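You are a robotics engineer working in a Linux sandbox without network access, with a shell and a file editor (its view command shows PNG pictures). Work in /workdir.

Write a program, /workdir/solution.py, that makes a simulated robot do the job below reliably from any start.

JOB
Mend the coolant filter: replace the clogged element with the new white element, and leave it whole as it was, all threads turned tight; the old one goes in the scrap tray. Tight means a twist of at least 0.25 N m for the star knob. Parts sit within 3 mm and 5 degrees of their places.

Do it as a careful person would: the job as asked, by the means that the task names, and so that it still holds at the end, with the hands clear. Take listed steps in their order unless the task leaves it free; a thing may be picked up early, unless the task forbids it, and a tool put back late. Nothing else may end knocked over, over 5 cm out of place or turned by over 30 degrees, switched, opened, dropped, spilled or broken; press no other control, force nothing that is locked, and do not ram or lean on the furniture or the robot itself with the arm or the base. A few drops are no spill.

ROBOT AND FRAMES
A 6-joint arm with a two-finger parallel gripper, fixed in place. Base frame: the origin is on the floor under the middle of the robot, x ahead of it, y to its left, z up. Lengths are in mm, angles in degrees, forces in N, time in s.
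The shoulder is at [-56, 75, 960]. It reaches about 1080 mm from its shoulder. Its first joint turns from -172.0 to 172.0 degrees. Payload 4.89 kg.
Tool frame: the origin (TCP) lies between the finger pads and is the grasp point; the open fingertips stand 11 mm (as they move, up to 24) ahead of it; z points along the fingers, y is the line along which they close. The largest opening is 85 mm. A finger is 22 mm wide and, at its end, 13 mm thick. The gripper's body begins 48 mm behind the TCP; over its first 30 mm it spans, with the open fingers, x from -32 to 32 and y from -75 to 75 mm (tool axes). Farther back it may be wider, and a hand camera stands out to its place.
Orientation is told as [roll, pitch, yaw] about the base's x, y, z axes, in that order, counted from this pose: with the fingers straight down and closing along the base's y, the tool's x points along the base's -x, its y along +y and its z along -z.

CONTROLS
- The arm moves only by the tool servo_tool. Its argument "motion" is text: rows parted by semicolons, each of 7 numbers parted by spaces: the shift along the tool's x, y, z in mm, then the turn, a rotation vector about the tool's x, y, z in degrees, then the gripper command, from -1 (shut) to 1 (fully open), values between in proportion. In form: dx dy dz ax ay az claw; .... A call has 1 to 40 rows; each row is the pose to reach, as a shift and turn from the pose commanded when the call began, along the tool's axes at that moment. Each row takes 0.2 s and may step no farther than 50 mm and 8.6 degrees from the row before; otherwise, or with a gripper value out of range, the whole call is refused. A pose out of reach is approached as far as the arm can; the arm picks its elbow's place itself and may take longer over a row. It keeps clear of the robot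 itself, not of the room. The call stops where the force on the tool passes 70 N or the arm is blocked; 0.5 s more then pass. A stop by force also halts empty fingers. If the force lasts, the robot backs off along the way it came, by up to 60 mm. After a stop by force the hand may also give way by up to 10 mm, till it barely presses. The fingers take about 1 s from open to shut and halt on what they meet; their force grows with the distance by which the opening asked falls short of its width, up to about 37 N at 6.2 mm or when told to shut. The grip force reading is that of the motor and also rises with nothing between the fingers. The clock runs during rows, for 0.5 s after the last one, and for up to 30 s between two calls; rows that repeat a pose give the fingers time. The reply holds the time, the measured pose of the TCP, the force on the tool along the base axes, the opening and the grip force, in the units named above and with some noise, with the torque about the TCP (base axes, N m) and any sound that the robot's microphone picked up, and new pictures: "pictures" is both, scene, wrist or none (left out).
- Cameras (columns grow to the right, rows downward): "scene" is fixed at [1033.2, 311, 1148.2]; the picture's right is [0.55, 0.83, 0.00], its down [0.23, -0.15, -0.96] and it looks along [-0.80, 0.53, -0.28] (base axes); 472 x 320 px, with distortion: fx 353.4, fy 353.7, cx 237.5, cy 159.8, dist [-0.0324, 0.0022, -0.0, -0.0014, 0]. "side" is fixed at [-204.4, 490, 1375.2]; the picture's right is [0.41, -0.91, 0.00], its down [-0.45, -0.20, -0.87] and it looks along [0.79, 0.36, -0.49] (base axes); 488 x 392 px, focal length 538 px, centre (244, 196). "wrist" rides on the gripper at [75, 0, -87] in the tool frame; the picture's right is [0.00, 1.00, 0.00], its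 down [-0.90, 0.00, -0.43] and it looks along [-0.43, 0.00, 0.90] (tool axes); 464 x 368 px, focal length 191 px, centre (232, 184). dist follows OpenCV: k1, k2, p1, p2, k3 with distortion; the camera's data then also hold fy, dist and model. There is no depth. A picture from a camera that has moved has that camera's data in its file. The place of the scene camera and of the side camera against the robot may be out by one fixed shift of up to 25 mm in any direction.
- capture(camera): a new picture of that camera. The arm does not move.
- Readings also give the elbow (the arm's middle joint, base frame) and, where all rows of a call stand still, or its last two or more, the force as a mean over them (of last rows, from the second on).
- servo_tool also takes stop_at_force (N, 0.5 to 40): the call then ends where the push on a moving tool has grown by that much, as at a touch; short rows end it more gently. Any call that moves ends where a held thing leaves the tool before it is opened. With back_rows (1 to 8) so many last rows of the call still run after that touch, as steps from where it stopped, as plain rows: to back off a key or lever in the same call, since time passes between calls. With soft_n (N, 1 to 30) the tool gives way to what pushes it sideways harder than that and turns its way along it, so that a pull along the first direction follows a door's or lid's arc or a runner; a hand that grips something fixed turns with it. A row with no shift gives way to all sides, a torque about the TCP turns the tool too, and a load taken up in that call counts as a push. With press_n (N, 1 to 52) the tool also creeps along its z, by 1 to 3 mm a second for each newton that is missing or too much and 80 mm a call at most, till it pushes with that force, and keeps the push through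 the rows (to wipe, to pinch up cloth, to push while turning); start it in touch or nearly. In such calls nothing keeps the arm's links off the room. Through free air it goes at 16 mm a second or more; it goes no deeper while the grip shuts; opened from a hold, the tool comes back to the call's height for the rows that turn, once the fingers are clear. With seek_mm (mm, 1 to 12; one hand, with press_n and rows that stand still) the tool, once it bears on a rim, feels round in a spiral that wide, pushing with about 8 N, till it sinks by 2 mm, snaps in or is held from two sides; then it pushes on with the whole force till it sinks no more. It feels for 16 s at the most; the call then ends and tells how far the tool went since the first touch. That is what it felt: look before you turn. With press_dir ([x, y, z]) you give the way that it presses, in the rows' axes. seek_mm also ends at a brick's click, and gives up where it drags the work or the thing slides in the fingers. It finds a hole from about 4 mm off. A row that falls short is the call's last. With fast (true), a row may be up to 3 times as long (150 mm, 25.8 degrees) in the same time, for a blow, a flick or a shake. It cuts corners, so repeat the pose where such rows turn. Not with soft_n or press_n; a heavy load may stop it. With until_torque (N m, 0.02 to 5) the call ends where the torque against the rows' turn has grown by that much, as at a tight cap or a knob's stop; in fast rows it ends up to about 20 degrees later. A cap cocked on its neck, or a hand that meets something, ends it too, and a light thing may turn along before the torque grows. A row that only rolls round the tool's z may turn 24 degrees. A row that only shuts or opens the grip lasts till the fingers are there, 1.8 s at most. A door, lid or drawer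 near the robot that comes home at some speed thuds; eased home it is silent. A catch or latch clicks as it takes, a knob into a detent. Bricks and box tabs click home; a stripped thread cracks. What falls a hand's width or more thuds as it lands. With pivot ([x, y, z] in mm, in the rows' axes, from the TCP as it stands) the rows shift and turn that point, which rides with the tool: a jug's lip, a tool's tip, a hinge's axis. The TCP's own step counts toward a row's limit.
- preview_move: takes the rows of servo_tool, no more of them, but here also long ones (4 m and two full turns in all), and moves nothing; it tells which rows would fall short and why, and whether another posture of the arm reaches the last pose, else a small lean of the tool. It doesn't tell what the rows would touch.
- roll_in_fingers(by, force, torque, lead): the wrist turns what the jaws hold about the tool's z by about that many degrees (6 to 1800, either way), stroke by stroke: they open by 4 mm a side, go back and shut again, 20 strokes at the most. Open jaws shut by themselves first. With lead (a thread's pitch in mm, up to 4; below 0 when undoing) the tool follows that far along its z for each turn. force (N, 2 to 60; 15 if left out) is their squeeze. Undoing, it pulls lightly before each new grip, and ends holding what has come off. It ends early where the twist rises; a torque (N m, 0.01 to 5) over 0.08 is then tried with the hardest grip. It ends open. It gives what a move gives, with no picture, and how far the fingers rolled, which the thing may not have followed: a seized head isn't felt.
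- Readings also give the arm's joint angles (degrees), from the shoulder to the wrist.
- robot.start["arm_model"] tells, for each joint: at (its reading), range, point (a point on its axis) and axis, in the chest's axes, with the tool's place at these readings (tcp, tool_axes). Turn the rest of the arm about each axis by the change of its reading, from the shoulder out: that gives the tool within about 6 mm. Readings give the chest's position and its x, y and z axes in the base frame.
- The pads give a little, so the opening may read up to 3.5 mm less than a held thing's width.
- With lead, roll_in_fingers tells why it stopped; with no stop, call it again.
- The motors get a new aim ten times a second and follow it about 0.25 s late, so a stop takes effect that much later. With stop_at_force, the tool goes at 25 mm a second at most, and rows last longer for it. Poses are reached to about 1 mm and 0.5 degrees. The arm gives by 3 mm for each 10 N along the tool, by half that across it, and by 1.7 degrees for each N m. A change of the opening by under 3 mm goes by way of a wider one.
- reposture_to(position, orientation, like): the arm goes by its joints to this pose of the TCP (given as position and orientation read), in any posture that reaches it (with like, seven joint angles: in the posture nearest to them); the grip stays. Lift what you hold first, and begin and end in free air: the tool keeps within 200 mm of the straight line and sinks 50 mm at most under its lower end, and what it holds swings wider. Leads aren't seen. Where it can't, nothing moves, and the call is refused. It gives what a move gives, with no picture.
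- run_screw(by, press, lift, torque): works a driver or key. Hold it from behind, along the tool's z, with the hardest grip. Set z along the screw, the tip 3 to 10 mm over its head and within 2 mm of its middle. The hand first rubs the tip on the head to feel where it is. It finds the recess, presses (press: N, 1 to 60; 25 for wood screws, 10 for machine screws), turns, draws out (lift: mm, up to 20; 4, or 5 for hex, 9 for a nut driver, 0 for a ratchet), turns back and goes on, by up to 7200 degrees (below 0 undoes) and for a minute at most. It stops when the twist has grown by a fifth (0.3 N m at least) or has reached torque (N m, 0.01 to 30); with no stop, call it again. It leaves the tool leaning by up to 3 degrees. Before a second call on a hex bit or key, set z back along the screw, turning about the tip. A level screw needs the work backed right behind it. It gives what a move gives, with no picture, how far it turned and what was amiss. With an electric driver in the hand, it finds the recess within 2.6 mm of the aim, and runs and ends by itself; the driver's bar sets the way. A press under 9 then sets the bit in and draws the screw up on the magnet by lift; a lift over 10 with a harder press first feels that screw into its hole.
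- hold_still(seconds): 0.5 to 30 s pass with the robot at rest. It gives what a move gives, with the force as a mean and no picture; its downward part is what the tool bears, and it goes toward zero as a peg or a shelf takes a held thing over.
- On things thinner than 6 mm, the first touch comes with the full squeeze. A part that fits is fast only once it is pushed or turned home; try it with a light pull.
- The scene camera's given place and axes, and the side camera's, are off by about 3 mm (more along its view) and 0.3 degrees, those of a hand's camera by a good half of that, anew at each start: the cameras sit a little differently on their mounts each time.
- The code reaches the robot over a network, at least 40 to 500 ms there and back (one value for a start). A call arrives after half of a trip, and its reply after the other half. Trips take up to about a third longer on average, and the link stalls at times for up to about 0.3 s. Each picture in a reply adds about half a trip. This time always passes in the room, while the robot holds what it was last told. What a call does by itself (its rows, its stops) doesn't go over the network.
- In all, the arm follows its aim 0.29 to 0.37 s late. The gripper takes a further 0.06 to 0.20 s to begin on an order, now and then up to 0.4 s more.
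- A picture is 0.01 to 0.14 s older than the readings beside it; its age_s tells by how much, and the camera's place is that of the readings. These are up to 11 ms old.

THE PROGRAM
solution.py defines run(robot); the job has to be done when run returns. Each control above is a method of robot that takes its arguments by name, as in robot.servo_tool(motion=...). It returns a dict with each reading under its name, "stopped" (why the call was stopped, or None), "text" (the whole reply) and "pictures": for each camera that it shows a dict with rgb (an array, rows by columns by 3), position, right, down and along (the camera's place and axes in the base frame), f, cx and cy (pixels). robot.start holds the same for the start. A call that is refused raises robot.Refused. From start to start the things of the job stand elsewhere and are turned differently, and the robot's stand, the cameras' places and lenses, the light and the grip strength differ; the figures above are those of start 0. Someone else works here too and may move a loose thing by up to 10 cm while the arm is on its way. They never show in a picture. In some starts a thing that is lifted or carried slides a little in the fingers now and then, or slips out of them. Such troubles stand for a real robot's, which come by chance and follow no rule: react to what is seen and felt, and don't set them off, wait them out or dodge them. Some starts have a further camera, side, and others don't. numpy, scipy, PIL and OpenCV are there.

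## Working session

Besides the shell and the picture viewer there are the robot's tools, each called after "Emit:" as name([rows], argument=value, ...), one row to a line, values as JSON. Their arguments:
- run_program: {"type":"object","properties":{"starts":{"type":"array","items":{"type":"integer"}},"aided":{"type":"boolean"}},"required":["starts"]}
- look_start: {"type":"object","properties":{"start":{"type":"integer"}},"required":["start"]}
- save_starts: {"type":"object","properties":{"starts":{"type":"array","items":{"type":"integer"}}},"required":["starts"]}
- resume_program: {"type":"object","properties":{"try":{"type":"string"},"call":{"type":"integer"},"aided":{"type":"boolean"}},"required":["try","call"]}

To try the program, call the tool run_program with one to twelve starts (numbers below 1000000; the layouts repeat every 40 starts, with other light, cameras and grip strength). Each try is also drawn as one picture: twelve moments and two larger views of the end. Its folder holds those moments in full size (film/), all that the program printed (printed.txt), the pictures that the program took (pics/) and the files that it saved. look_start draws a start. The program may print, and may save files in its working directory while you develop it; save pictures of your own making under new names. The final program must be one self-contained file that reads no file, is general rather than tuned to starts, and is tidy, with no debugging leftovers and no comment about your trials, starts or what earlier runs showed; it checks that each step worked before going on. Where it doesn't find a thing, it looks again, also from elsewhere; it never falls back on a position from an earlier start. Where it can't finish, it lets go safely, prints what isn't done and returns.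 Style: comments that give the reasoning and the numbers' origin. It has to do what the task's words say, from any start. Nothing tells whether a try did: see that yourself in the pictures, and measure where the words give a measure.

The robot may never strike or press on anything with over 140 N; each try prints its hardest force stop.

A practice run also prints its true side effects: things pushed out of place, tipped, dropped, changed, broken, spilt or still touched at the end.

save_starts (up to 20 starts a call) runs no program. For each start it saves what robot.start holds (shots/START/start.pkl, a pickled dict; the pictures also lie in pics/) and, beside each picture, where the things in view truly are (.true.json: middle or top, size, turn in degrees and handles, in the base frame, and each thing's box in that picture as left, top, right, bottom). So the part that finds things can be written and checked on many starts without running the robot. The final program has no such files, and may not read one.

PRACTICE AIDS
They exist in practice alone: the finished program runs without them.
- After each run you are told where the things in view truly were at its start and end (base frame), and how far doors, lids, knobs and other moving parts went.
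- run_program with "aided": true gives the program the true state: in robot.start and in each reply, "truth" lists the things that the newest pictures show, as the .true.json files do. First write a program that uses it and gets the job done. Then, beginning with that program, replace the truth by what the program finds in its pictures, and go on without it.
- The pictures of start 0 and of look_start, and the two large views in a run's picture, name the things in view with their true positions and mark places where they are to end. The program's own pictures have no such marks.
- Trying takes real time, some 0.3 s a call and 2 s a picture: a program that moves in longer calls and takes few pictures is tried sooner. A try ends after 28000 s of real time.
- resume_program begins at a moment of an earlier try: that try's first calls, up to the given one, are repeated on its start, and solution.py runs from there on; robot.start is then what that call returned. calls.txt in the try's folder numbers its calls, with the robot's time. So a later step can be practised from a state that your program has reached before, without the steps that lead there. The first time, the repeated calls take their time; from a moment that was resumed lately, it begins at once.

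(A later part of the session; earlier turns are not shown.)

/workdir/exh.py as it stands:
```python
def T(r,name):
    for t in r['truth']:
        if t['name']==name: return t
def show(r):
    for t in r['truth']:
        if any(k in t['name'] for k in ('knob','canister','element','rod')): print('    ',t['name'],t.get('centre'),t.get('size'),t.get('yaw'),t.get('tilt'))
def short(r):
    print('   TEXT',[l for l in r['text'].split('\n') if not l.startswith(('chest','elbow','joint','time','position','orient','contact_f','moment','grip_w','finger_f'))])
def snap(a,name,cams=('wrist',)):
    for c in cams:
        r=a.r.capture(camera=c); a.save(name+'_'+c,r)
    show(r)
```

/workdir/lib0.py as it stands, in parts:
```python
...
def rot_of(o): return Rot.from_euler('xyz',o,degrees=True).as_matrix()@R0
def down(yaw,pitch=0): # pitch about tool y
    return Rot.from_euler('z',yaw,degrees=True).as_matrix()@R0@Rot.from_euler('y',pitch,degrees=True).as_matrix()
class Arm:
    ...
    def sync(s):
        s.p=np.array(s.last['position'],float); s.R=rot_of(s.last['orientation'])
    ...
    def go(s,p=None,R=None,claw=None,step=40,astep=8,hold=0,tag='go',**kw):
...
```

```bash
cd /workdir; grep -v -e TEXT.*stopped.in -e element -e canister runs/008_start1/printed.txt | cut -c1-260
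```

```text
roll t 402.3 p [380.2, 694.8, 901.9] o [0.2, -0.1, -99.1] F [0.5, -0.6, 0.6] M [0.0, 0.0, -0.01] w 55.2 0.1 stop None | cmd [380.2 694.8 901.9]
   TEXT ['mean force: [-0.08, -0.11, -0.03]', 'fingers rolled: 1120.0', 'strokes: 7']
     star knob [380.0, 695.0, 890.0] [42.0, 38.0, 26.0] 141.0 0
roll t 458.4 p [380.2, 695.2, 900.6] o [0.8, -0.6, -98.9] F [0.5, 0.6, -1.2] M [0.0, 0.0, 0.01] w 55.5 0.1 stop None | cmd [380.2 695.2 900.6]
   TEXT ['mean force: [0.03, -0.14, -0.1]', 'fingers rolled: 720.0', 'strokes: 5']
     star knob [380.0, 695.0, 887.0] [42.0, 38.0, 26.0] 141.0 0
roll t 485.6 p [380.3, 695.1, 900.8] o [-0.5, -0.6, 18.5] F [-0.3, -0.2, -0.4] M [0.02, -0.02, 0.0] w 55.5 0.1 stop the twist at the wrist rose to the torque asked for | cmd [380.3 695.1 900.8]
   TEXT ['mean force: [-0.05, 0.18, 0.12]', 'fingers rolled: 102.0', 'strokes: 3', 'stopped: the twist at the wrist rose to the torque asked for']
     star knob [380.0, 695.0, 887.0] [42.0, 38.0, 26.0] 17.0 0
go t 487.1 p [380.3, 695.1, 901.0] o [-0.4, -0.5, 18.3] F [-0.7, 0.8, 0.4] M [0.49, 0.27, -0.09] w 38.1 36.3 stop None | cmd [380.3 695.1 900.8]
go t 488.3 p [380.2, 695.1, 900.9] o [-0.3, -0.5, 17.0] F [-0.3, 2.9, 0.2] M [-0.35, -0.3, -0.01] w 37.5 36.0 stop stopped in row 3: the torque grew by the amount asked; the commanded pose is now the measured one | cmd [380.2 695.1 900.9]
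go t 489.3 p [380.2, 695.0, 900.9] o [-0.2, -0.5, 16.1] F [0.6, 2.2, 0.6] M [-0.52, -0.09, -0.15] w 38.1 35.9 stop stopped in row 3: the torque grew by the amount asked; the commanded pose is now the measured one | cmd [380.2 695.  900.9]
go t 490.4 p [380.2, 695.0, 900.9] o [-0.2, -0.6, 15.5] F [-1.0, -2.4, 2.7] M [-0.21, 0.18, -0.28] w 38.1 35.9 stop stopped in row 3: the torque grew by the amount asked; the commanded pose is now the measured one | cmd [380.2 695.  900.9]
go t 491.5 p [380.2, 695.0, 900.9] o [-0.2, -0.6, 15.0] F [-0.5, -0.8, 1.2] M [-0.33, 0.14, -0.18] w 38.1 35.9 stop stopped in row 3: the torque grew by the amount asked; the commanded pose is now the measured one | cmd [380.2 695.  900.9]
     star knob [380.0, 695.0, 887.0] [42.0, 38.0, 26.0] 15.0 0
go t 493.2 p [380.2, 695.0, 900.9] o [-0.2, -0.6, 15.6] F [-0.7, -0.4, -0.5] M [0.04, -0.01, 0.0] w 59.6 0.2 stop None | cmd [380.2 695.  900.9]
go t 494.5 p [380.7, 695.9, 979.9] o [-0.1, -0.6, 15.6] F [0.3, 0.9, 1.0] M [-0.04, 0.0, -0.01] w 59.6 0.0 stop None | cmd [380.2 695.  980.9]
     star knob [380.0, 695.0, 887.0] [42.0, 38.0, 26.0] 16.0 0
```

```bash
cd /workdir; cat > ex6.py <<'E'
def rel(a,p=None,R=None,hold=1,**kw):
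    a.sync(); a.go(p,R,hold=hold,**kw)
def rows(a,rs,**kw):
    a.last=a.r.servo_tool(motion=';'.join(' '.join('%.3f'%v for v in (*r,a.claw)) for r in rs),**kw); return a.last
def turn(a,deg,step=24,hold=0,**kw):
    n=int(np.ceil(abs(deg)/step))
    return rows(a,[(0,0,1.25*deg/360*f*(a.claw<0),0,0,deg*f) for f in [(i+1)/n for i in range(n)]+[1]*hold],**kw)
def mom(a,n=5):
    M=np.array([rows(a,[(0,)*6])['moment'] for i in range(n)])
    r=a.last; print('  yaw',r['orientation'],r['position'],'Mz %.2f sd'%M[:,2].mean(),M.std(0).round(2),'w',r['grip_width'],r['finger_force'],r['contact_force'])
def run(robot):
    a=Arm(robot); F=np.array([380,695,0.])
    a.go(F+[0,0,950],down(60),claw=.3)
    a.go(F+[0,0,901])
    for i in range(3): rel(a,F+[0,0,901],down(60))
    a.claw=-0.17; rows(a,[(0,)*6]); mom(a)
    a.claw=-1; rows(a,[(0,)*6]); mom(a)
    for i in range(5): turn(a,-1); mom(a,3)
    for i in range(4): turn(a,-10); mom(a,2)
    print('tighten')
    for i in range(30):
        turn(a,3); mom(a,3)
        if a.last['moment'][2]>0.8: break
    print('undo')
    for i in range(3): turn(a,-2); mom(a,2)
    turn(a,-(a.last['orientation'][2]*-1+120))
    a.claw=.3; rows(a,[(0,)*6]); turn(a,210-0*60); mom(a,1)
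    turn(a,-30)
    for k in range(8):
        a.claw=-1; rows(a,[(0,)*6]); 
        turn(a,-240); mom(a,1)
        r=rows(a,[(0,0,-2,0,0,0)]*3,stop_at_force=4); print('pull',r['position'],r['contact_force'],r['stopped'],r['time'])
        if not r['stopped']: break
        a.claw=.3; rows(a,[(0,)*6]); turn(a,240)
    snap(a,'off')
E
cat lib0.py exh.py ex6.py > solution.py
```

```text
(no output)
```

Emit:
run_program(starts=[1], aided=true)

```text
start 1: the program ran to its end; ended at 274 s after 230 calls; force stops 0; side effects: filter knob is still touched; picture: runs/009_start1/film.png
truly, at the start (base frame, mm): white element middle [366.0, 851.0, 776.0], turned -62.0 degrees; filter canister middle [380.0, 695.0, 827.0], turned 0.0 degrees; star knob middle [380.0, 695.0, 887.0], turned 0.0 degrees; filter scrap tray top [550.0, 705.0, 744.0], turned 0.0 degrees
truly, at the end (base frame, mm): white element middle [366.0, 851.0, 776.0], turned -62.0 degrees; filter canister middle [380.0, 695.0, 827.0], turned 0.0 degrees; star knob middle [380.0, 695.0, 896.0], turned 180.0 degrees; filter scrap tray top [550.0, 705.0, 744.0], turned 0.0 degrees; scrap tray middle [550.0, 705.0, 755.0], turned 0.0 degrees; red-ringed collet middle [225.0, 835.0, 760.0], turned -2.0 degrees; yellow-ringed collet middle [465.0, 895.0, 760.0], turned -2.0 degrees; black air tube middle [90.0, 707.0, 743.0]; black tube plug middle [109.0, 841.0, 747.0], turned 0.0 degrees; black tube plug middle [71.0, 841.0, 747.0], turned 0.0 degrees; filter leaflet middle [436.0, 1074.0, 873.0], turned -8.0 degrees; green air tube middle [18.0, 712.0, 743.0]; green tube plug middle [37.0, 841.0, 747.0], turned 0.0 degrees; green tube plug middle [-1.0, 841.0, 747.0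], turned 0.0 degrees
z 0.04 sd [0. 0. 0.] w 55.8 0.0 [0.3, 0.3, -0.9]
  yaw [0.0, 0.1, -179.9] [380.1, 694.9, 903.0] Mz -0.04 sd [0. 0. 0.] w 38.0 35.7 [3.2, 1.3, 0.0]
pull [380.1, 694.9, 903.0] [-0.7, 0.9, 0.2] stopped in row 3: the force on the tool changed by as much as was asked; the commanded pose now lies on the row's line, as far along as the tool got 195.7
  yaw [0.1, -0.2, -179.7] [380.0, 694.9, 904.0] Mz -0.01 sd [0. 0. 0.] w 37.8 35.2 [0.1, -0.3, 0.0]
pull [380.0, 694.9, 904.0] [-0.5, -0.3, -0.8] stopped in row 3: the force on the tool changed by as much as was asked; the commanded pose now lies on the row's line, as far along as the tool got 207.2
  yaw [0.0, 0.1, -179.7] [380.3, 695.0, 904.6] Mz -0.02 sd [0. 0. 0.] w 38.1 36.1 [-0.3, 0.0, 0.5]
pull [380.3, 695.0, 904.6] [-0.2, -0.9, -0.2] stopped in row 3: the force on the tool changed by as much as was asked; the commanded pose now lies on the row's line, as far along as the tool got 218.1
  yaw [0.1, -0.2, -179.6] [379.8, 694.9, 906.1] Mz 0.00 sd [0. 0. 0.] w 38.1 36.1 [-0.5, -1.0, 0.2]
pull [379.8, 694.9, 906.1] [-0.8, 0.5, -0.4] stopped in row 3: the force on the tool changed by as much as was asked; the commanded pose now lies on the row's line, as far along as the tool got 228.9
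  yaw [-0.1, 0.0, -179.8] [380.1, 694.9, 906.6] Mz 0.00 sd [0. 0. 0.] w 38.1 35.4 [0.5, 1.1, -0.1]
pull [380.1, 694.9, 906.6] [-0.7, 0.0, 0.2] stopped in row 3: the force on the tool changed by as much as was asked; the commanded pose now lies on the row's line, as far along as the tool got 240.3
  yaw [-0.1, 0.0, -180.0] [380.1, 694.9, 907.6] Mz -0.03 sd [0. 0. 0.] w 38.0 36.4 [-0.6, -0.1, 1.0]
pull [380.1, 694.9, 907.6] [0.1, -0.8, -0.4] stopped in row 3: the force on the tool changed by as much as was asked; the commanded pose now lies on the row's line, as far along as the tool got 251.3
  yaw [0.0, 0.1, 179.9] [379.9, 695.0, 908.4] Mz -0.01 sd [0. 0. 0.] w 38.0 35.6 [-0.2, -0.3, -0.6]
pull [379.9, 695.0, 908.4] [-0.3, -0.7, 0.3] stopped in row 3: the force on the tool changed by as much as was asked; the commanded pose now lies on the row's line, as far along as the tool got 262.2
  yaw [0.1, -0.1, 179.7] [380.5, 695.0, 909.3] Mz -0.01 sd [0. 0. 0.] w 37.8 36.4 [-0.3, 0.3, 0.0]
pull [379.8, 694.6, 911.1] [0.9, 1.9, -0.8] None 273.3
     white element [366.0, 851.0, 776.0] [40.0, 40.0, 72.0] -62.0 0
     filter canister [380.0, 695.0, 827.0] [56.0, 56.0, 94.0] 0.0 0
     star knob [380.0, 695.0, 896.0] [42.0, 38.0, 26.0] 180.0 0
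```

```bash
cd /workdir; cut -c1-170 runs/009_start1/printed.txt
```

```text
go t 2.6 p [379.5, 695.2, 948.9] o [-0.2, 0.4, 60.0] F [0.5, 0.8, -0.5] M [-0.03, 0.0, -0.02] w 55.3 0.0 stop None | cmd [380. 695. 950.]
go t 3.8 p [379.6, 694.7, 899.9] o [-0.2, 0.3, 59.9] F [0.5, -0.6, 0.5] M [-0.01, -0.02, 0.0] w 55.3 0.0 stop None | cmd [380. 695. 901.]
go t 5.0 p [381.0, 695.1, 901.4] o [0.3, -0.3, 59.9] F [0.7, -0.4, -0.2] M [-0.01, 0.03, 0.02] w 55.3 0.0 stop None | cmd [380. 695. 901.]
go t 6.2 p [379.9, 695.9, 901.3] o [-0.2, -0.2, 60.4] F [0.0, 0.0, 0.4] M [-0.02, -0.04, -0.04] w 55.3 0.2 stop None | cmd [380. 695. 901.]
go t 7.3 p [379.3, 694.8, 900.4] o [-0.2, 0.3, 59.9] F [0.1, -0.3, -0.2] M [-0.01, 0.0, 0.02] w 55.3 0.1 stop None | cmd [380. 695. 901.]
  yaw [0.2, 0.3, 59.9] [379.7, 694.2, 900.5] Mz 0.01 sd [0.02 0.02 0.02] w 37.7 6.5 [2.5, -1.0, 0.5]
  yaw [0.2, 0.3, 59.9] [379.8, 694.2, 900.6] Mz 0.03 sd [0.01 0.01 0.02] w 37.7 33.4 [2.3, -2.0, 0.0]
  yaw [0.2, 0.3, 60.8] [379.8, 694.2, 900.6] Mz -0.06 sd [0.01 0.01 0.03] w 37.7 32.9 [2.0, -2.4, -0.3]
  yaw [0.1, 0.3, 61.7] [379.8, 694.2, 900.6] Mz -0.03 sd [0.02 0.   0.  ] w 37.7 33.4 [2.3, -1.6, -0.7]
  yaw [0.1, 0.3, 62.7] [379.8, 694.2, 900.6] Mz -0.06 sd [0.   0.   0.01] w 37.7 33.1 [2.8, -1.5, 0.4]
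  yaw [0.1, 0.3, 63.6] [379.8, 694.2, 900.6] Mz -0.04 sd [0.02 0.01 0.01] w 37.7 33.1 [2.8, -2.7, 0.9]
  yaw [0.1, 0.3, 64.9] [379.8, 694.2, 900.6] Mz -0.01 sd [0.02 0.01 0.01] w 37.7 33.3 [-0.5, -0.3, 0.3]
  yaw [0.1, 0.3, 74.8] [379.9, 694.2, 900.7] Mz -0.03 sd [0.   0.01 0.01] w 37.7 32.9 [-0.2, -1.0, -0.4]
  yaw [0.1, 0.3, 84.7] [380.0, 694.2, 900.7] Mz -0.02 sd [0.02 0.04 0.  ] w 37.7 32.9 [2.6, -2.1, -1.6]
  yaw [0.1, 0.3, 94.8] [380.1, 694.2, 900.8] Mz -0.02 sd [0.   0.02 0.  ] w 37.7 33.2 [2.8, -1.1, -2.6]
  yaw [0.1, 0.3, 105.0] [380.2, 694.2, 900.8] Mz -0.04 sd [0.   0.02 0.01] w 37.7 33.4 [1.8, -1.2, 0.7]
tighten
  yaw [0.1, 0.3, 102.1] [380.2, 694.2, 900.8] Mz 0.05 sd [0.01 0.   0.02] w 37.7 33.3 [2.3, -2.4, 0.0]
  yaw [0.1, 0.3, 99.1] [380.1, 694.2, 900.8] Mz 0.02 sd [0.01 0.   0.  ] w 37.7 33.4 [2.4, -2.0, -0.9]
  yaw [0.1, 0.4, 96.1] [380.1, 694.2, 900.8] Mz 0.04 sd [0.02 0.   0.02] w 37.7 33.2 [2.0, -2.5, -1.2]
  yaw [0.1, 0.4, 93.1] [380.1, 694.2, 900.8] Mz 0.04 sd [0.02 0.01 0.  ] w 37.7 33.2 [2.1, -2.7, -0.3]
  yaw [0.1, 0.4, 90.2] [380.0, 694.2, 900.8] Mz 0.05 sd [0.01 0.01 0.  ] w 37.7 33.5 [2.4, -1.7, 0.2]
  yaw [0.1, 0.4, 87.0] [380.0, 694.2, 900.7] Mz 0.04 sd [0.01 0.02 0.01] w 37.7 33.3 [-0.3, 0.0, 0.0]
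  yaw [0.1, 0.4, 84.0] [380.0, 694.2, 900.7] Mz 0.03 sd [0.01 0.02 0.02] w 37.7 33.8 [1.9, -2.3, -3.4]
  yaw [0.1, 0.4, 80.9] [380.0, 694.2, 900.7] Mz 0.04 sd [0.01 0.01 0.02] w 37.7 33.4 [2.6, -1.7, -2.0]
  yaw [0.1, 0.4, 77.7] [379.9, 694.2, 900.7] Mz 0.04 sd [0.02 0.03 0.01] w 37.7 33.1 [-0.7, -0.9, -1.0]
  yaw [0.1, 0.4, 74.8] [379.9, 694.2, 900.7] Mz 0.04 sd [0.03 0.03 0.01] w 37.7 32.5 [1.9, -1.8, 0.3]
  yaw [0.1, 0.4, 71.9] [379.9, 694.2, 900.7] Mz 0.03 sd [0.02 0.01 0.02] w 37.7 33.5 [2.0, -2.9, 0.2]
  yaw [0.1, 0.4, 68.8] [379.9, 694.2, 900.7] Mz 0.03 sd [0.01 0.02 0.01] w 37.7 32.8 [-0.7, 0.5, -3.6]
  yaw [0.1, 0.4, 66.0] [379.8, 694.2, 900.7] Mz 0.06 sd [0.01 0.02 0.02] w 37.7 32.7 [0.0, -0.6, -3.1]
  yaw [0.1, 0.4, 63.0] [379.8, 694.3, 900.7] Mz 0.04 sd [0.03 0.02 0.01] w 37.7 33.4 [-0.4, 0.2, -4.1]
  yaw [0.1, 0.4, 59.8] [379.8, 694.3, 900.7] Mz 0.04 sd [0.01 0.02 0.  ] w 37.7 33.5 [0.6, -3.9, -0.8]
  yaw [0.1, 0.4, 56.9] [379.8, 694.3, 900.7] Mz 0.05 sd [0.02 0.01 0.02] w 37.7 33.3 [-1.1, -0.2, -3.6]
  yaw [0.1, 0.4, 53.8] [379.7, 694.3, 900.7] Mz 0.09 sd [0.03 0.01 0.02] w 37.7 33.3 [-1.1, -1.0, -3.9]
  yaw [0.1, 0.4, 50.9] [379.7, 694.3, 900.7] Mz 0.10 sd [0.15 0.22 0.04] w 37.7 33.3 [1.0, -1.5, -0.8]
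  yaw [0.1, 0.5, 48.0] [379.7, 694.3, 900.7] Mz 0.09 sd [0.26 0.22 0.06] w 38.1 33.3 [-2.3, -2.7, 0.0]
  yaw [0.1, 0.5, 45.1] [379.7, 694.4, 900.8] Mz 0.13 sd [0.16 0.11 0.03] w 38.1 33.1 [1.2, 0.8, -3.9]
  yaw [0.1, 0.3, 42.1] [379.7, 694.4, 900.8] Mz 0.09 sd [0.25 0.09 0.04] w 38.1 33.5 [-3.3, -3.3, 0.6]
  yaw [0.1, 0.3, 39.2] [379.7, 694.4, 900.9] Mz 0.26 sd [0.09 0.14 0.02] w 38.1 33.1 [-0.2, 2.1, -2.0]
  yaw [0.0, 0.4, 36.2] [379.7, 694.4, 901.0] Mz 0.22 sd [0.41 0.21 0.11] w 38.1 33.6 [-0.6, 2.2, -1.0]
  yaw [0.0, 0.4, 33.4] [379.8, 694.7, 901.3] Mz 0.28 sd [0.54 0.14 0.07] w 38.1 33.4 [-1.0, -0.8, 0.2]
  yaw [0.0, 0.4, 30.3] [379.8, 694.7, 901.4] Mz 0.42 sd [0.32 0.09 0.05] w 38.1 34.0 [-0.3, 1.5, -1.5]
  yaw [0.0, 0.4, 27.4] [379.8, 694.8, 901.6] Mz 0.35 sd [0.28 0.2  0.13] w 37.8 33.8 [-1.8, -3.1, 0.0]
  yaw [0.0, 0.4, 24.4] [379.8, 694.8, 901.8] Mz 0.48 sd [0.13 0.16 0.14] w 38.3 33.9 [-1.2, -2.5, -0.2]
  yaw [-0.1, 0.5, 21.6] [379.8, 694.7, 902.1] Mz 0.40 sd [0.21 0.07 0.01] w 38.3 34.2 [0.0, 1.3, -0.4]
  yaw [-0.1, 0.5, 18.8] [379.8, 694.7, 902.1] Mz 0.46 sd [0.52 0.12 0.04] w 38.3 34.5 [0.4, -0.8, 1.4]
  yaw [0.1, 0.3, 15.5] [379.6, 694.6, 901.9] Mz 0.58 sd [0.46 0.11 0.11] w 38.8 35.2 [2.4, 5.6, -0.1]
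undo
  yaw [0.1, 0.2, 17.3] [379.4, 694.6, 901.8] Mz 0.30 sd [0.21 0.01 0.1 ] w 38.6 34.3 [1.0, 2.1, 1.0]
  yaw [0.0, 0.2, 18.9] [379.5, 694.6, 901.8] Mz -0.15 sd [0.36 0.05 0.04] w 38.0 33.5 [-1.5, -1.8, 0.7]
  yaw [0.0, 0.2, 20.4] [379.5, 694.6, 901.7] Mz -0.38 sd [0.02 0.22 0.08] w 38.0 33.7 [0.2, -2.3, 1.8]
  yaw [-0.2, 0.1, -89.5] [379.5, 694.2, 901.7] Mz 0.04 sd [0. 0. 0.] w 55.8 0.0 [0.3, 0.3, -0.9]
  yaw [0.0, 0.1, -179.9] [380.1, 694.9, 903.0] Mz -0.04 sd [0. 0. 0.] w 38.0 35.7 [3.2, 1.3, 0.0]
pull [380.1, 694.9, 903.0] [-0.7, 0.9, 0.2] stopped in row 3: the force on the tool changed by as much as was asked; the commanded pose now lies on the row's line, as far
  yaw [0.1, -0.2, -179.7] [380.0, 694.9, 904.0] Mz -0.01 sd [0. 0. 0.] w 37.8 35.2 [0.1, -0.3, 0.0]
pull [380.0, 694.9, 904.0] [-0.5, -0.3, -0.8] stopped in row 3: the force on the tool changed by as much as was asked; the commanded pose now lies on the row's line, as f
  yaw [0.0, 0.1, -179.7] [380.3, 695.0, 904.6] Mz -0.02 sd [0. 0. 0.] w 38.1 36.1 [-0.3, 0.0, 0.5]
pull [380.3, 695.0, 904.6] [-0.2, -0.9, -0.2] stopped in row 3: the force on the tool changed by as much as was asked; the commanded pose now lies on the row's line, as f
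  yaw [0.1, -0.2, -179.6] [379.8, 694.9, 906.1] Mz 0.00 sd [0. 0. 0.] w 38.1 36.1 [-0.5, -1.0, 0.2]
pull [379.8, 694.9, 906.1] [-0.8, 0.5, -0.4] stopped in row 3: the force on the tool changed by as much as was asked; the commanded pose now lies on the row's line, as fa
  yaw [-0.1, 0.0, -179.8] [380.1, 694.9, 906.6] Mz 0.00 sd [0. 0. 0.] w 38.1 35.4 [0.5, 1.1, -0.1]
pull [380.1, 694.9, 906.6] [-0.7, 0.0, 0.2] stopped in row 3: the force on the tool changed by as much as was asked; the commanded pose now lies on the row's line, as far
  yaw [-0.1, 0.0, -180.0] [380.1, 694.9, 907.6] Mz -0.03 sd [0. 0. 0.] w 38.0 36.4 [-0.6, -0.1, 1.0]
pull [380.1, 694.9, 907.6] [0.1, -0.8, -0.4] stopped in row 3: the force on the tool changed by as much as was asked; the commanded pose now lies on the row's line, as fa
  yaw [0.0, 0.1, 179.9] [379.9, 695.0, 908.4] Mz -0.01 sd [0. 0. 0.] w 38.0 35.6 [-0.2, -0.3, -0.6]
pull [379.9, 695.0, 908.4] [-0.3, -0.7, 0.3] stopped in row 3: the force on the tool changed by as much as was asked; the commanded pose now lies on the row's line, as fa
  yaw [0.1, -0.1, 179.7] [380.5, 695.0, 909.3] Mz -0.01 sd [0. 0. 0.] w 37.8 36.4 [-0.3, 0.3, 0.0]
pull [379.8, 694.6, 911.1] [0.9, 1.9, -0.8] None 273.3
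     white element [366.0, 851.0, 776.0] [40.0, 40.0, 72.0] -62.0 0
     filter canister [380.0, 695.0, 827.0] [56.0, 56.0, 94.0] 0.0 0
     star knob [380.0, 695.0, 896.0] [42.0, 38.0, 26.0] 180.0 0
```

```bash
cd /workdir; cat > ex7.py <<'E'
import time
def rows(a,rs,**kw):
    p0=np.array(a.last['position']); R=rot_of(a.last['orientation']); t0=a.last['time']
    a.last=a.r.servo_tool(motion=';'.join(' '.join('%.3f'%v for v in (*r,a.claw)) for r in rs),**kw)
    e=R.T@(np.array(a.last['position'])-p0)-np.array(rs[-1][:3])
    eo=Rot.from_matrix(R.T@rot_of(a.last['orientation'])).as_rotvec(degrees=True)-np.array(rs[-1][3:])
    return np.r_[e,eo,a.last['time']-t0]
def run(robot):
    a=Arm(robot); a.go(a.p-[0,0,30])
    def test(name,f,n=6,**kw):
        E=np.array([rows(a,f((-1)**(i//2)),**kw) for i in range(n)])
        print(name,'rms',np.sqrt((E**2).mean(0)).round(2),'x',E[:,0].round(1))
    test('zero',lambda s:[(0,0,0,0,0,0)],4)
    for d in (.1,.3,.5,.9,1.5): test('x%.1f'%d,lambda s:[(s*d,0,0,0,0,0)])
    test('x1 saf',lambda s:[(s,0,0,0,0,0)],stop_at_force=5)
    test('x1 in 5 rows',lambda s:[(s*.2*i,0,0,0,0,0) for i in range(1,6)])
    test('z10 saf',lambda s:[(0,0,s*10,0,0,0)],stop_at_force=5)
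    test('z10',lambda s:[(0,0,s*10,0,0,0)])
    test('rot.3',lambda s:[(0,0,0,s*.3,0,0)])
    test('z10 soft',lambda s:[(0,0,s*10,0,0,0)],soft_n=2,n=4)
E
cat lib0.py exh.py ex7.py > solution.py
```

```text
(no output)
```

Emit:
run_program(starts=[2,3,4], aided=true)

```text
start 2: the program ran to its end; ended at 75 s after 69 calls; force stops 0; side effects: none; picture: runs/010_start2/film.png
truly, at the start (base frame, mm): white element middle [258.0, 619.0, 776.0], turned -84.0 degrees; filter canister middle [430.0, 645.0, 827.0], turned 0.0 degrees; star knob middle [430.0, 645.0, 887.0], turned 0.0 degrees; filter scrap tray top [600.0, 655.0, 744.0], turned 0.0 degrees
truly, at the end (base frame, mm): white element middle [258.0, 619.0, 776.0], turned -84.0 degrees; filter canister middle [430.0, 645.0, 827.0], turned 0.0 degrees; star knob middle [430.0, 645.0, 887.0], turned 0.0 degrees; filter scrap tray top [600.0, 655.0, 744.0], turned 0.0 degrees; black air tube middle [140.0, 657.0, 743.0]; green air tube middle [68.0, 662.0, 743.0]; red-ringed collet middle [275.0, 785.0, 760.0], turned -2.0 degrees
go t 1.6 p [258.9, 497.2, 1130.8] o [0.0, 0.0, 0.0] F [0.5, 0.0, 0.3] M [-0.03, 0.01, 0.02] w 85.1 0.1 stop None | cmd [ 258.9  497.1 1130.2]
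zero rms [0.09 0.   0.   0.   0.   0.   0.98] x [-0.1  0.   0.1 -0.1]
x0.1 rms [0.12 0.04 0.52 0.   0.   0.   0.98] x [-0.1  0.2 -0.1  0.1 -0.1 -0.1]
x0.3 rms [0.41 0.53 0.1  0.   0.   0.   1.  ] x [-0.3  0.4 -0.5  0.4 -0.3  0.5]
x0.5 rms [0.55 0.4  0.14 0.   0.   0.   0.98] x [-0.5  0.2  0.5 -1.   0.1 -0.5]
x0.9 rms [0.75 0.17 0.41 0.   0.   0.   0.97] x [ 0.7  0.6 -0.6  1.1 -0.9  0.4]
x1.5 rms [0.57 0.39 0.39 0.   0.   0.   1.05] x [ 0.3 -0.7 -0.1 -0.7  0.3  0.9]
x1 saf rms [0.42 0.47 0.41 0.   0.   0.   0.99] x [-0.6  0.6 -0.4  0.1  0.4  0. ]
x1 in 5 rows rms [0.67 0.82 0.56 0.   0.   0.   1.78] x [-0.4  0.2  0.6 -1.2  0.8  0.3]
z10 saf rms [0.21 0.61 0.64 0.   0.   0.   1.2 ] x [-0.5  0.1  0.   0.   0.  -0.1]
z10 rms [0.22 0.29 0.4  0.   0.   0.   0.98] x [ 0.1 -0.2  0.2  0.2 -0.4  0. ]
rot.3 rms [0.15 0.15 0.06 0.35 0.07 0.   0.98] x [ 0.1 -0.3  0.1  0.1  0.  -0.1]
z10 soft rms [0.18 0.27 0.25 0.   0.   0.   1.  ] x [-0.   0.2  0.1 -0.3]

start 3: the program ran to its end; ended at 81 s after 69 calls; force stops 0; side effects: none; picture: runs/010_start3/film.png
truly, at the start (base frame, mm): white element middle [629.0, -242.0, 776.0], turned -113.0 degrees; filter canister middle [695.0, -380.0, 827.0], turned -90.0 degrees; star knob middle [695.0, -380.0, 887.0], turned -90.0 degrees; filter scrap tray top [705.0, -550.0, 744.0], turned -90.0 degrees
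truly, at the end (base frame, mm): white element middle [629.0, -242.0, 776.0], turned -113.0 degrees; filter canister middle [695.0, -380.0, 827.0], turned -90.0 degrees; star knob middle [695.0, -380.0, 887.0], turned -90.0 degrees; filter scrap tray top [705.0, -550.0, 744.0], turned -90.0 degrees
go t 1.0 p [290.2, -325.1, 1131.8] o [0.1, 0.0, 0.0] F [-0.1, 0.8, 0.4] M [-0.02, 0.01, -0.01] w 84.8 0.0 stop None | cmd [ 291.  -324.3 1131.3]
zero rms [0.   0.17 0.   0.05 0.   0.   1.08] x [0. 0. 0. 0.]
x0.1 rms [0.1  0.   0.   0.   0.   0.   1.08] x [-0.1 -0.1  0.1  0.1 -0.1 -0.1]
x0.3 rms [0.61 0.64 0.43 0.   0.   0.   1.07] x [-1.2  0.6  0.2  0.4 -0.4 -0.3]
x0.5 rms [0.39 0.5  0.07 0.   0.   0.   1.1 ] x [-0.5  0.2  0.5 -0.2  0.3 -0.5]
x0.9 rms [0.39 0.45 0.44 0.   0.   0.   1.1 ] x [ 0.7  0.3 -0.4 -0.3 -0.2  0.2]
x1.5 rms [0.53 0.56 0.96 0.   0.   0.   1.07] x [ 0.3 -0.7  0.9  0.  -0.2 -0.5]
x1 saf rms [0.59 0.5  0.59 0.   0.   0.   1.1 ] x [-0.6  0.6  0.3  0.2 -1.1 -0.1]
x1 in 5 rows rms [0.51 0.48 0.18 0.   0.   0.   1.88] x [ 0.3 -0.1  1.   0.4 -0.4 -0.4]
z10 saf rms [0.45 0.67 0.76 0.   0.   0.   1.28] x [ 0.1 -0.1 -0.8  0.4  0.2  0.6]
z10 rms [1.17 0.89 0.39 0.   0.   0.   1.08] x [ 1.3 -0.6 -0.6  1.5 -1.7 -0.8]
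rot.3 rms [0.44 0.53 0.29 0.36 0.06 0.   1.1 ] x [ 0.9  0.  -0.6  0.   0.   0. ]
z10 soft rms [0.05 0.19 0.36 0.07 0.   0.   1.08] x [0.1 0.  0.  0. ]

start 4: the program ran to its end; ended at 72 s after 69 calls; force stops 0; side effects: none; picture: runs/010_start4/film.png
truly, at the start (base frame, mm): white element middle [168.0, 699.0, 776.0], turned 155.0 degrees; filter canister middle [330.0, 695.0, 827.0], turned 0.0 degrees; star knob middle [330.0, 695.0, 887.0], turned 0.0 degrees; filter scrap tray top [500.0, 705.0, 744.0], turned 0.0 degrees; green air tube middle [-32.0, 712.0, 743.0]; black air tube middle [40.0, 707.0, 743.0]; green tube plug middle [-51.0, 841.0, 747.0], turned 0.0 degrees; green tube plug middle [-13.0, 841.0, 747.0], turned 0.0 degrees; black tube plug middle [21.0, 841.0, 747.0], turned 0.0 degrees
truly, at the end (base frame, mm): white element middle [168.0, 699.0, 776.0], turned 155.0 degrees; filter canister middle [330.0, 695.0, 827.0], turned 0.0 degrees; star knob middle [330.0, 695.0, 887.0], turned 0.0 degrees; filter scrap tray top [500.0, 705.0, 744.0], turned 0.0 degrees; green air tube middle [-32.0, 712.0, 743.0]; black air tube middle [40.0, 707.0, 743.0]; green tube plug middle [-51.0, 841.0, 747.0], turned 0.0 degrees; green tube plug middle [-13.0, 841.0, 747.0], turned 0.0 degrees; black tube plug middle [21.0, 841.0, 747.0], turned 0.0 degrees; black tube plug middle [59.0, 841.0, 747.0], turned 0.0 degrees; red-ringed collet middle [175.0, 835.0, 760.0], turned -2.0 degrees
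go t 1.0 p [-32.0, 560.6, 1062.5] o [0.0, 0.0, 0.0] F [-0.6, -1.0, 0.3] M [-0.02, 0.03, 0.02] w 85.2 0.1 stop None | cmd [ -32.   560.1 1063.7]
zero rms [0.1  0.   0.15 0.   0.   0.   0.95] x [0.2 0.  0.  0. ]
x0.1 rms [0.1  0.06 0.45 0.   0.   0.   0.97] x [-0.1 -0.1  0.1  0.1 -0.1 -0.1]
x0.3 rms [0.35 0.21 0.17 0.   0.   0.   0.97] x [-0.3  0.5  0.3 -0.4 -0.2 -0.3]
x0.5 rms [0.7  0.5  0.12 0.   0.   0.   0.95] x [ 0.3  1.  -0.4 -1.1  0.6 -0.3]
x0.9 rms [0.24 0.35 0.64 0.   0.   0.   0.97] x [ 0.5  0.2 -0.1 -0.2  0.1  0.1]
x1.5 rms [0.25 0.5  0.39 0.   0.   0.   0.97] x [-0.4 -0.1  0.4  0.1 -0.1  0.2]
x1 saf rms [0.44 0.45 0.35 0.   0.   0.   0.95] x [ 0.2 -0.3  0.   0.2  0.1 -1. ]
x1 in 5 rows rms [0.57 0.4  0.15 0.   0.   0.   1.77] x [ 0.5 -0.2  0.1  0.2 -1.   0.8]
z10 saf rms [0.67 0.76 0.56 0.   0.   0.   1.15] x [ 0.5 -0.4 -1.   0.9  0.7  0. ]
z10 rms [0.48 0.64 0.49 0.06 0.   0.   0.97] x [-0.6  0.3 -0.9  0.1  0.2 -0.3]
rot.3 rms [0.61 0.26 0.23 0.22 0.14 0.   0.97] x [ 0.   0.9 -0.9 -0.1  0.   0.8]
z10 soft rms [0.13 0.21 0.46 0.   0.   0.   0.95] x [ 0.2 -0.1 -0.   0.1]
```

```bash
cd /workdir; ls -l --time-style=full-iso runs/01[0-2]*/printed.txt
```

```text
-rw-r--r-- 1 agent agent 1099 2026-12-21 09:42:36.804583021 +0000 runs/010_start2/printed.txt
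-rw-r--r-- 1 agent agent 1090 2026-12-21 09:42:39.244401155 +0000 runs/010_start3/printed.txt
-rw-r--r-- 1 agent agent 1097 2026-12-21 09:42:34.888401155 +0000 runs/010_start4/printed.txt
```

```bash
cd /workdir; cat > aided1.py <<'E'
import numpy as np, cv2, pickle
from scipy.spatial.transform import Rotation as Rot
UP=np.array([0,0,1.])
R0=np.diag([-1.,1,-1])
def rv(v): return Rot.from_rotvec(np.asarray(v,float),degrees=True).as_matrix()
def rot_of(o): return Rot.from_euler('xyz',o,degrees=True).as_matrix()@R0
def hand(yaw,lean=0): return rv([0,0,yaw])@R0@rv([0,lean,0])
def bearing(p): return np.degrees(np.arctan2(p[1],p[0]-60))
def wrap(a,m=360): return (a+m/2)%m-m/2
class Arm:
    def __init__(s,robot):
        s.r=robot; s.claw=1.; s.n=0; s.take(robot.start); s.m=robot.start['arm_model']; s.chest=np.array(robot.start['chest position'])
    def take(s,r):
        s.last=r; s.p=np.array(r['position'],float); s.R=rot_of(r['orientation']); s.q=np.array(r['joint angles'],float); return r
    def fk(s,q):
        R=np.eye(3); t=s.chest.copy(); J=[]
        for qi,q0,pt,ax in zip(q,s.m['at'],np.array(s.m['point']),np.array(s.m['axis'])):
            J.append((R@ax,R@pt+t)); Q=rv(ax*(qi-q0)); t=t+R@(pt-Q@pt); R=R@Q
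        p=R@s.m['tcp']+t
        return p,R@np.array(s.m['tool_axes']).T,np.array([np.r_[np.cross(a,p-o),200*a] for a,o in J]).T
    def ik(s,p,R):
        b=bearing(p); yaw=np.degrees(np.arctan2(-R[0,1],R[1,1]))
        q=np.array([b-10,30,0,60,90,90,wrap(b-10-yaw)])
        for i in range(40):
            p1,R1,J=s.fk(q); e=np.r_[p-p1,200*Rot.from_matrix(R@R1.T).as_rotvec()]
            if np.linalg.norm(e)<.5: return q if q[3]>14 and abs(q[6])<170 else None
            q=q+np.degrees(J.T@np.linalg.solve(J@J.T+100*np.eye(6),e)).clip(-15,15); q[3]=max(q[3],8)
    def log(s,tag):
        r=s.last; extra=[l for l in r['text'].split('\n') if not l.startswith(('chest','elbow','joint','time','position','orient','contact_f','moment','grip_w','finger_f','mean f'))]
        print(tag,r['time'],r['position'],r['orientation'],'F',r.get('mean force',r['contact_force']),'Mz',r['moment'][2],'w',r['grip_width'],r['finger_force'],str(extra)[:110] if extra else '')
    def rows(s,rs,tag='rows',**kw):
        s.take(s.r.servo_tool(motion=';'.join(' '.join('%.3f'%v for v in (*r,s.claw)) for r in rs),**kw)); s.log(tag); return s.last
    def go(s,p=None,R=None,step=40,tag='go',hold=0,**kw):
        p=s.p if p is None else np.array(p,float); R=s.R if R is None else R
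        q=s.ik(p,R); turn=Rot.from_matrix(R@s.R.T).as_rotvec(degrees=True)
        y0=np.degrees(np.arctan2(-s.R[0,1],s.R[1,1])); y1=np.degrees(np.arctan2(-R[0,1],R[1,1]))
        dy=wrap(y1-y0)
        if q is None: print('UNREACHABLE',p)
        else:
            want=(q[0]-q[6])-(s.q[0]-s.q[6]); dy+=360*round((want-dy)/360)
        rest=Rot.from_matrix((rv([0,0,dy])@s.R).T@R).as_rotvec(degrees=True)
        n=max(1,int(np.ceil(max(np.linalg.norm(p-s.p)/step,(abs(dy)+np.linalg.norm(rest))/8.3))))
        p0,Ra=s.p,s.R; way=[(p0+(p-p0)*f,rv([0,0,dy*f])@Ra@rv(rest*f)) for f in np.arange(1,n+1)/n]+[(p,R)]*hold
        pc,Rc=p0,Ra
        while way:
            part,way=way[:20],way[20:]
            r=s.rows([np.r_[Rc.T@(a-pc),Rot.from_matrix(Rc.T@B).as_rotvec(degrees=True)] for a,B in part],tag=tag,**kw)
            pc,Rc=part[-1]
            if r['stopped']: break
        return r
    def grip(s,c): s.claw=c; return s.rows([np.zeros(6)],tag='grip')
    def turn(s,deg,**kw):
        n=int(np.ceil(abs(deg)/23.9))
        return s.rows([(0,0,1.25*deg/360*f*(s.claw<0),0,0,deg*f) for f in np.arange(1,n+1)/n],tag='turn',**kw)
    def snap(s,name):
        r=s.r.capture(camera='wrist'); r['state']={k:v for k,v in s.last.items() if k not in ('pictures','truth')}
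        pickle.dump(r,open(f'{s.n:02d}_{name}.pkl','wb')); s.n+=1
        for t in r['truth']: s.known[t['name']]=t
        print('SNAP',name,[(t['name'][:7],t.get('centre',t.get('top')),t.get('tilt')) for t in r['truth'] if t['name'] in ('star knob','filter canister','white element','clogged element','scrap tray')])
        return r
    known={}
def run(robot):
    a=Arm(robot)
    for t in robot.start['truth']: a.known[t['name']]=t
    pickle.dump(robot.start,open('start.pkl','wb'))
    def top(n):
        t=a.known[n]; return np.array([*t['centre'][:2],t['foot_top_z'][1]],float)
    F=top('star knob'); F[2]=740; b=bearing(F); rad=rv([0,0,b])@[1,0,0]
    def view(target,yaw,dist,name,lean=0,off=0):
        for l in (0,-8,8,-16,16,-24,24,-32,32):
            R=hand(yaw,lean+l); p=target-R@(np.array([75,0,-87])+dist*rv([0,-25.4+10+off,0])@UP)
            if a.ik(p,R) is not None: break
        a.go(p,R,hold=1); return a.snap(name)
    def over(p,R,z=990):
        if a.p[2]<z-30: a.go([*a.p[:2],min(z,a.p[2]+200)] if a.ik(np.array([*a.p[:2],z]),a.R) is not None else [*a.p[:2],z-40])
        a.go(p,R)
    view(F,b,450,'over')
    for dy in (-125,-45,45,125): view(F+UP*160,b+dy,150,'cal',off=-5)
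    ky=a.known['star knob']['yaw']
    y=b+wrap(ky-b,60)-120
    a.claw=.35; a.go(F+UP*185,hand(y),hold=1); a.snap('knobpre'); a.go(F+UP*160.5,hand(y))
    for k in range(12):
        a.grip(-1); a.turn(-240)
        r=a.rows([(0,0,-2,0,0,0)]*3,stop_at_force=4,tag='pull')
        if not r['stopped']: break
        a.grip(.35); a.turn(240)
    def held(n):
        if a.last['grip_width']<20: print('LOST',n); a.go(a.p+UP*40); a.snap('lost'); a.grip(1); a.snap('lost'); view(F,b,400,'lost'); raise SystemExit
    try:
        a.go(a.p+UP*25); a.go(R=hand(b+wrap(y-b,60)),hold=1); a.snap('knobheld'); held('knob')
        obs=[(np.array(t['centre'][:2]),20) for n,t in a.known.items() if 'collet' in n or n=='white element']+[(F[:2],75)]
        Q=rv([0,0,ky]); cand=[F+Q@[x,y_,0] for x in range(-200,101,10) for y_ in range(-70,181,10) if not (x>40 and y_<150)]
        cand=[c for c in cand if np.linalg.norm(c[:2]-[60,0])<860]
        def spot():
            c=max(cand,key=lambda c:min(min(np.linalg.norm(c[:2]-o)-r for o,r in obs),90)-.05*np.linalg.norm(c-F)); obs.append((c[:2],28)); return c
        def yaw_at(c,lean=0,z=(60,230)):
            def cost(y_):
                R=hand(y_,lean)
                if any(a.ik(np.array([*c[:2],740+h]),R) is None for h in z): return 1e9
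                pts=[c[:2]+(R@v)[:2] for v in ([0,60,0],[0,-60,0],[80,0,-87],[-30,0,-87])]
                return -min(min(np.linalg.norm(p-o)-r*(1 if r<70 else .5) for o,r in obs if np.linalg.norm(o-c[:2])>5 for p in pts),50)+.05*abs(y_-b)
            y_=min(b+np.arange(-150,151,15),key=cost); return y_,cost(y_)
        def put(n,c,drop,R,claw):
            a.go([*c[:2],a.p[2]],R); held(n); a.go([*c[:2],c[2]+drop+20],hold=1); a.snap(n+'low'); held(n)
            a.go([*c[:2],c[2]+drop-12],stop_at_force=4,tag='down'); a.grip(claw); a.go(a.p+UP*60,hold=1); a.snap(n+'left')
        K=spot(); C=spot(); yk=yaw_at(K)[0]; yc=yaw_at(C)[0]
        put('knob',K,33,hand(yk),.35)
        a.claw=1; a.go(a.p*[1,1,0]+UP*930); a.go(F+UP*190,hand(b),hold=1); a.snap('canpre'); a.go(F+UP*120); a.grip(-1); a.snap('canseat')
        a.go(F+UP*240,step=15,hold=1); a.snap('canheld'); held('can'); put('can',C,80,hand(yc),1)
        T=np.array(a.known['filter scrap tray']['top'],float)
        for lean in (0,-8,-16,-24):
            if a.ik(T+UP*220,hand(bearing(T),lean)) is not None: break
        a.go(a.p*[1,1,0]+UP*950); a.go(F+UP*190,hand(b,lean),hold=1); a.snap('oldpre'); a.claw=.5; a.go(F+UP*108); a.grip(-1)
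        a.go(F+UP*222,step=15,hold=1); a.snap('oldheld'); held('old'); T=np.array(a.known['filter scrap tray']['top'],float)
        put('old',T,62,hand(bearing(T),lean),.5)
        a.claw=1; a.go(a.p*[1,1,0]+UP*950); view(F,b,350,'over2')
        def pick(n,name,depth,claw,snapyaw=False):
            for i in range(3):
                W=top(n)
                for lean in (0,-8,-16,-24):
                    y_,c=yaw_at(W,lean)
                    if c<1e8: break
                if snapyaw: y_=y_+wrap(a.known[n]['yaw']-y_,60)
                a.claw=1; a.go(a.p*[1,1,0]+UP*max(940,a.p[2])); a.go([*W[:2],950],hand(y_,lean),hold=1); a.snap(name+'far')
                if np.linalg.norm(top(n)-W)>5: print('MOVED'); continue
                a.claw=claw; a.go(W+UP*35,hold=1); a.snap(name+'pre')
                if np.linalg.norm(top(n)-W)>5: print('MOVED'); continue
                a.go(W-UP*depth); a.grip(-1); a.snap(name+'grip'); return lean
        def fit(n,name,h,seat,claw,lean,R):
            a.go(a.p*[1,1,0]+UP*(740+144+h+12),hold=1); held(n); a.snap(name+'up'); a.go(F+UP*(144+h+12),R,hold=1); held(n); a.snap(name+'above')
            c=top(n); a.go(a.p+[*(F-c)[:2],0]); xy=a.p[:2].copy()
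            for i in range(3):
                a.go([*xy,740+seat+h-4],stop_at_force=6,tag='in')
                if a.p[2]<740+seat+h+3: break
                a.rows([np.zeros(6)]*3,press_n=8,seek_mm=4,tag='seek'); xy=a.p[:2].copy()
            a.snap(name+'in')
        lean=pick('white element','white',10,.6); fit('white element','white',62,46,.5,lean,hand(b,lean)); a.grip(.6); a.go(a.p+UP*70,hold=1); a.snap('whiteon')
        lean=pick('filter canister','can',14,1); fit('filter canister','can',80,40,1,lean,hand(b,lean)); a.grip(1); a.go(a.p+UP*70,hold=1); a.snap('canon')
        pick('star knob','knob',-.5,.35,True); a.go(a.p*[1,1,0]+UP*925); held('knob'); a.go(F+UP*185,hand(b+120),hold=1); a.snap('knobabove'); held('knob')
        a.go(a.p+[*(F-top('star knob'))[:2],0]); a.go(a.p-UP*25,stop_at_force=4,tag='in'); a.snap('knobin')
        for k in range(12):
            r=a.turn(240,until_torque=.3,press_n=4) if k==0 else a.turn(240,until_torque=.3)
            if r['stopped']: break
            a.grip(.35); a.turn(-240); a.grip(-1)
        a.snap('snug')
        a.take(robot.roll_in_fingers(by=90,force=30,lead=1.25,torque=.45)); a.log('roll'); a.claw=.35
        a.go(a.p+UP*60,hold=1); a.snap('end')
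    except SystemExit: pass
E
cp aided1.py solution.py; python3 -c "
import pickle,numpy as np,aided1 as A
class R: start=pickle.load(open('shots/1/start.pkl','rb'))
a=A.Arm(R)
print(a.ik(np.array([380,695,940.]),A.hand(90)), a.ik(np.array([366,851,950.]),A.hand(90)), a.ik(np.array([366,851,950.]),A.hand(70,-16)), a.ik(np.array([695,-380,950.]),A.hand(-30)))"
```

```text
[ 55.18661822  40.25829793   0.          64.85838372 105.11234128
  90.00287722 -34.8132691 ] None [ 61.0326544   53.6635421    0.          44.61403498 114.09660742
  87.53966637  -8.62468475] [-41.34676448  36.21897136   0.          70.19798323 106.41974208
  90.00048601 -11.34691   ]
```

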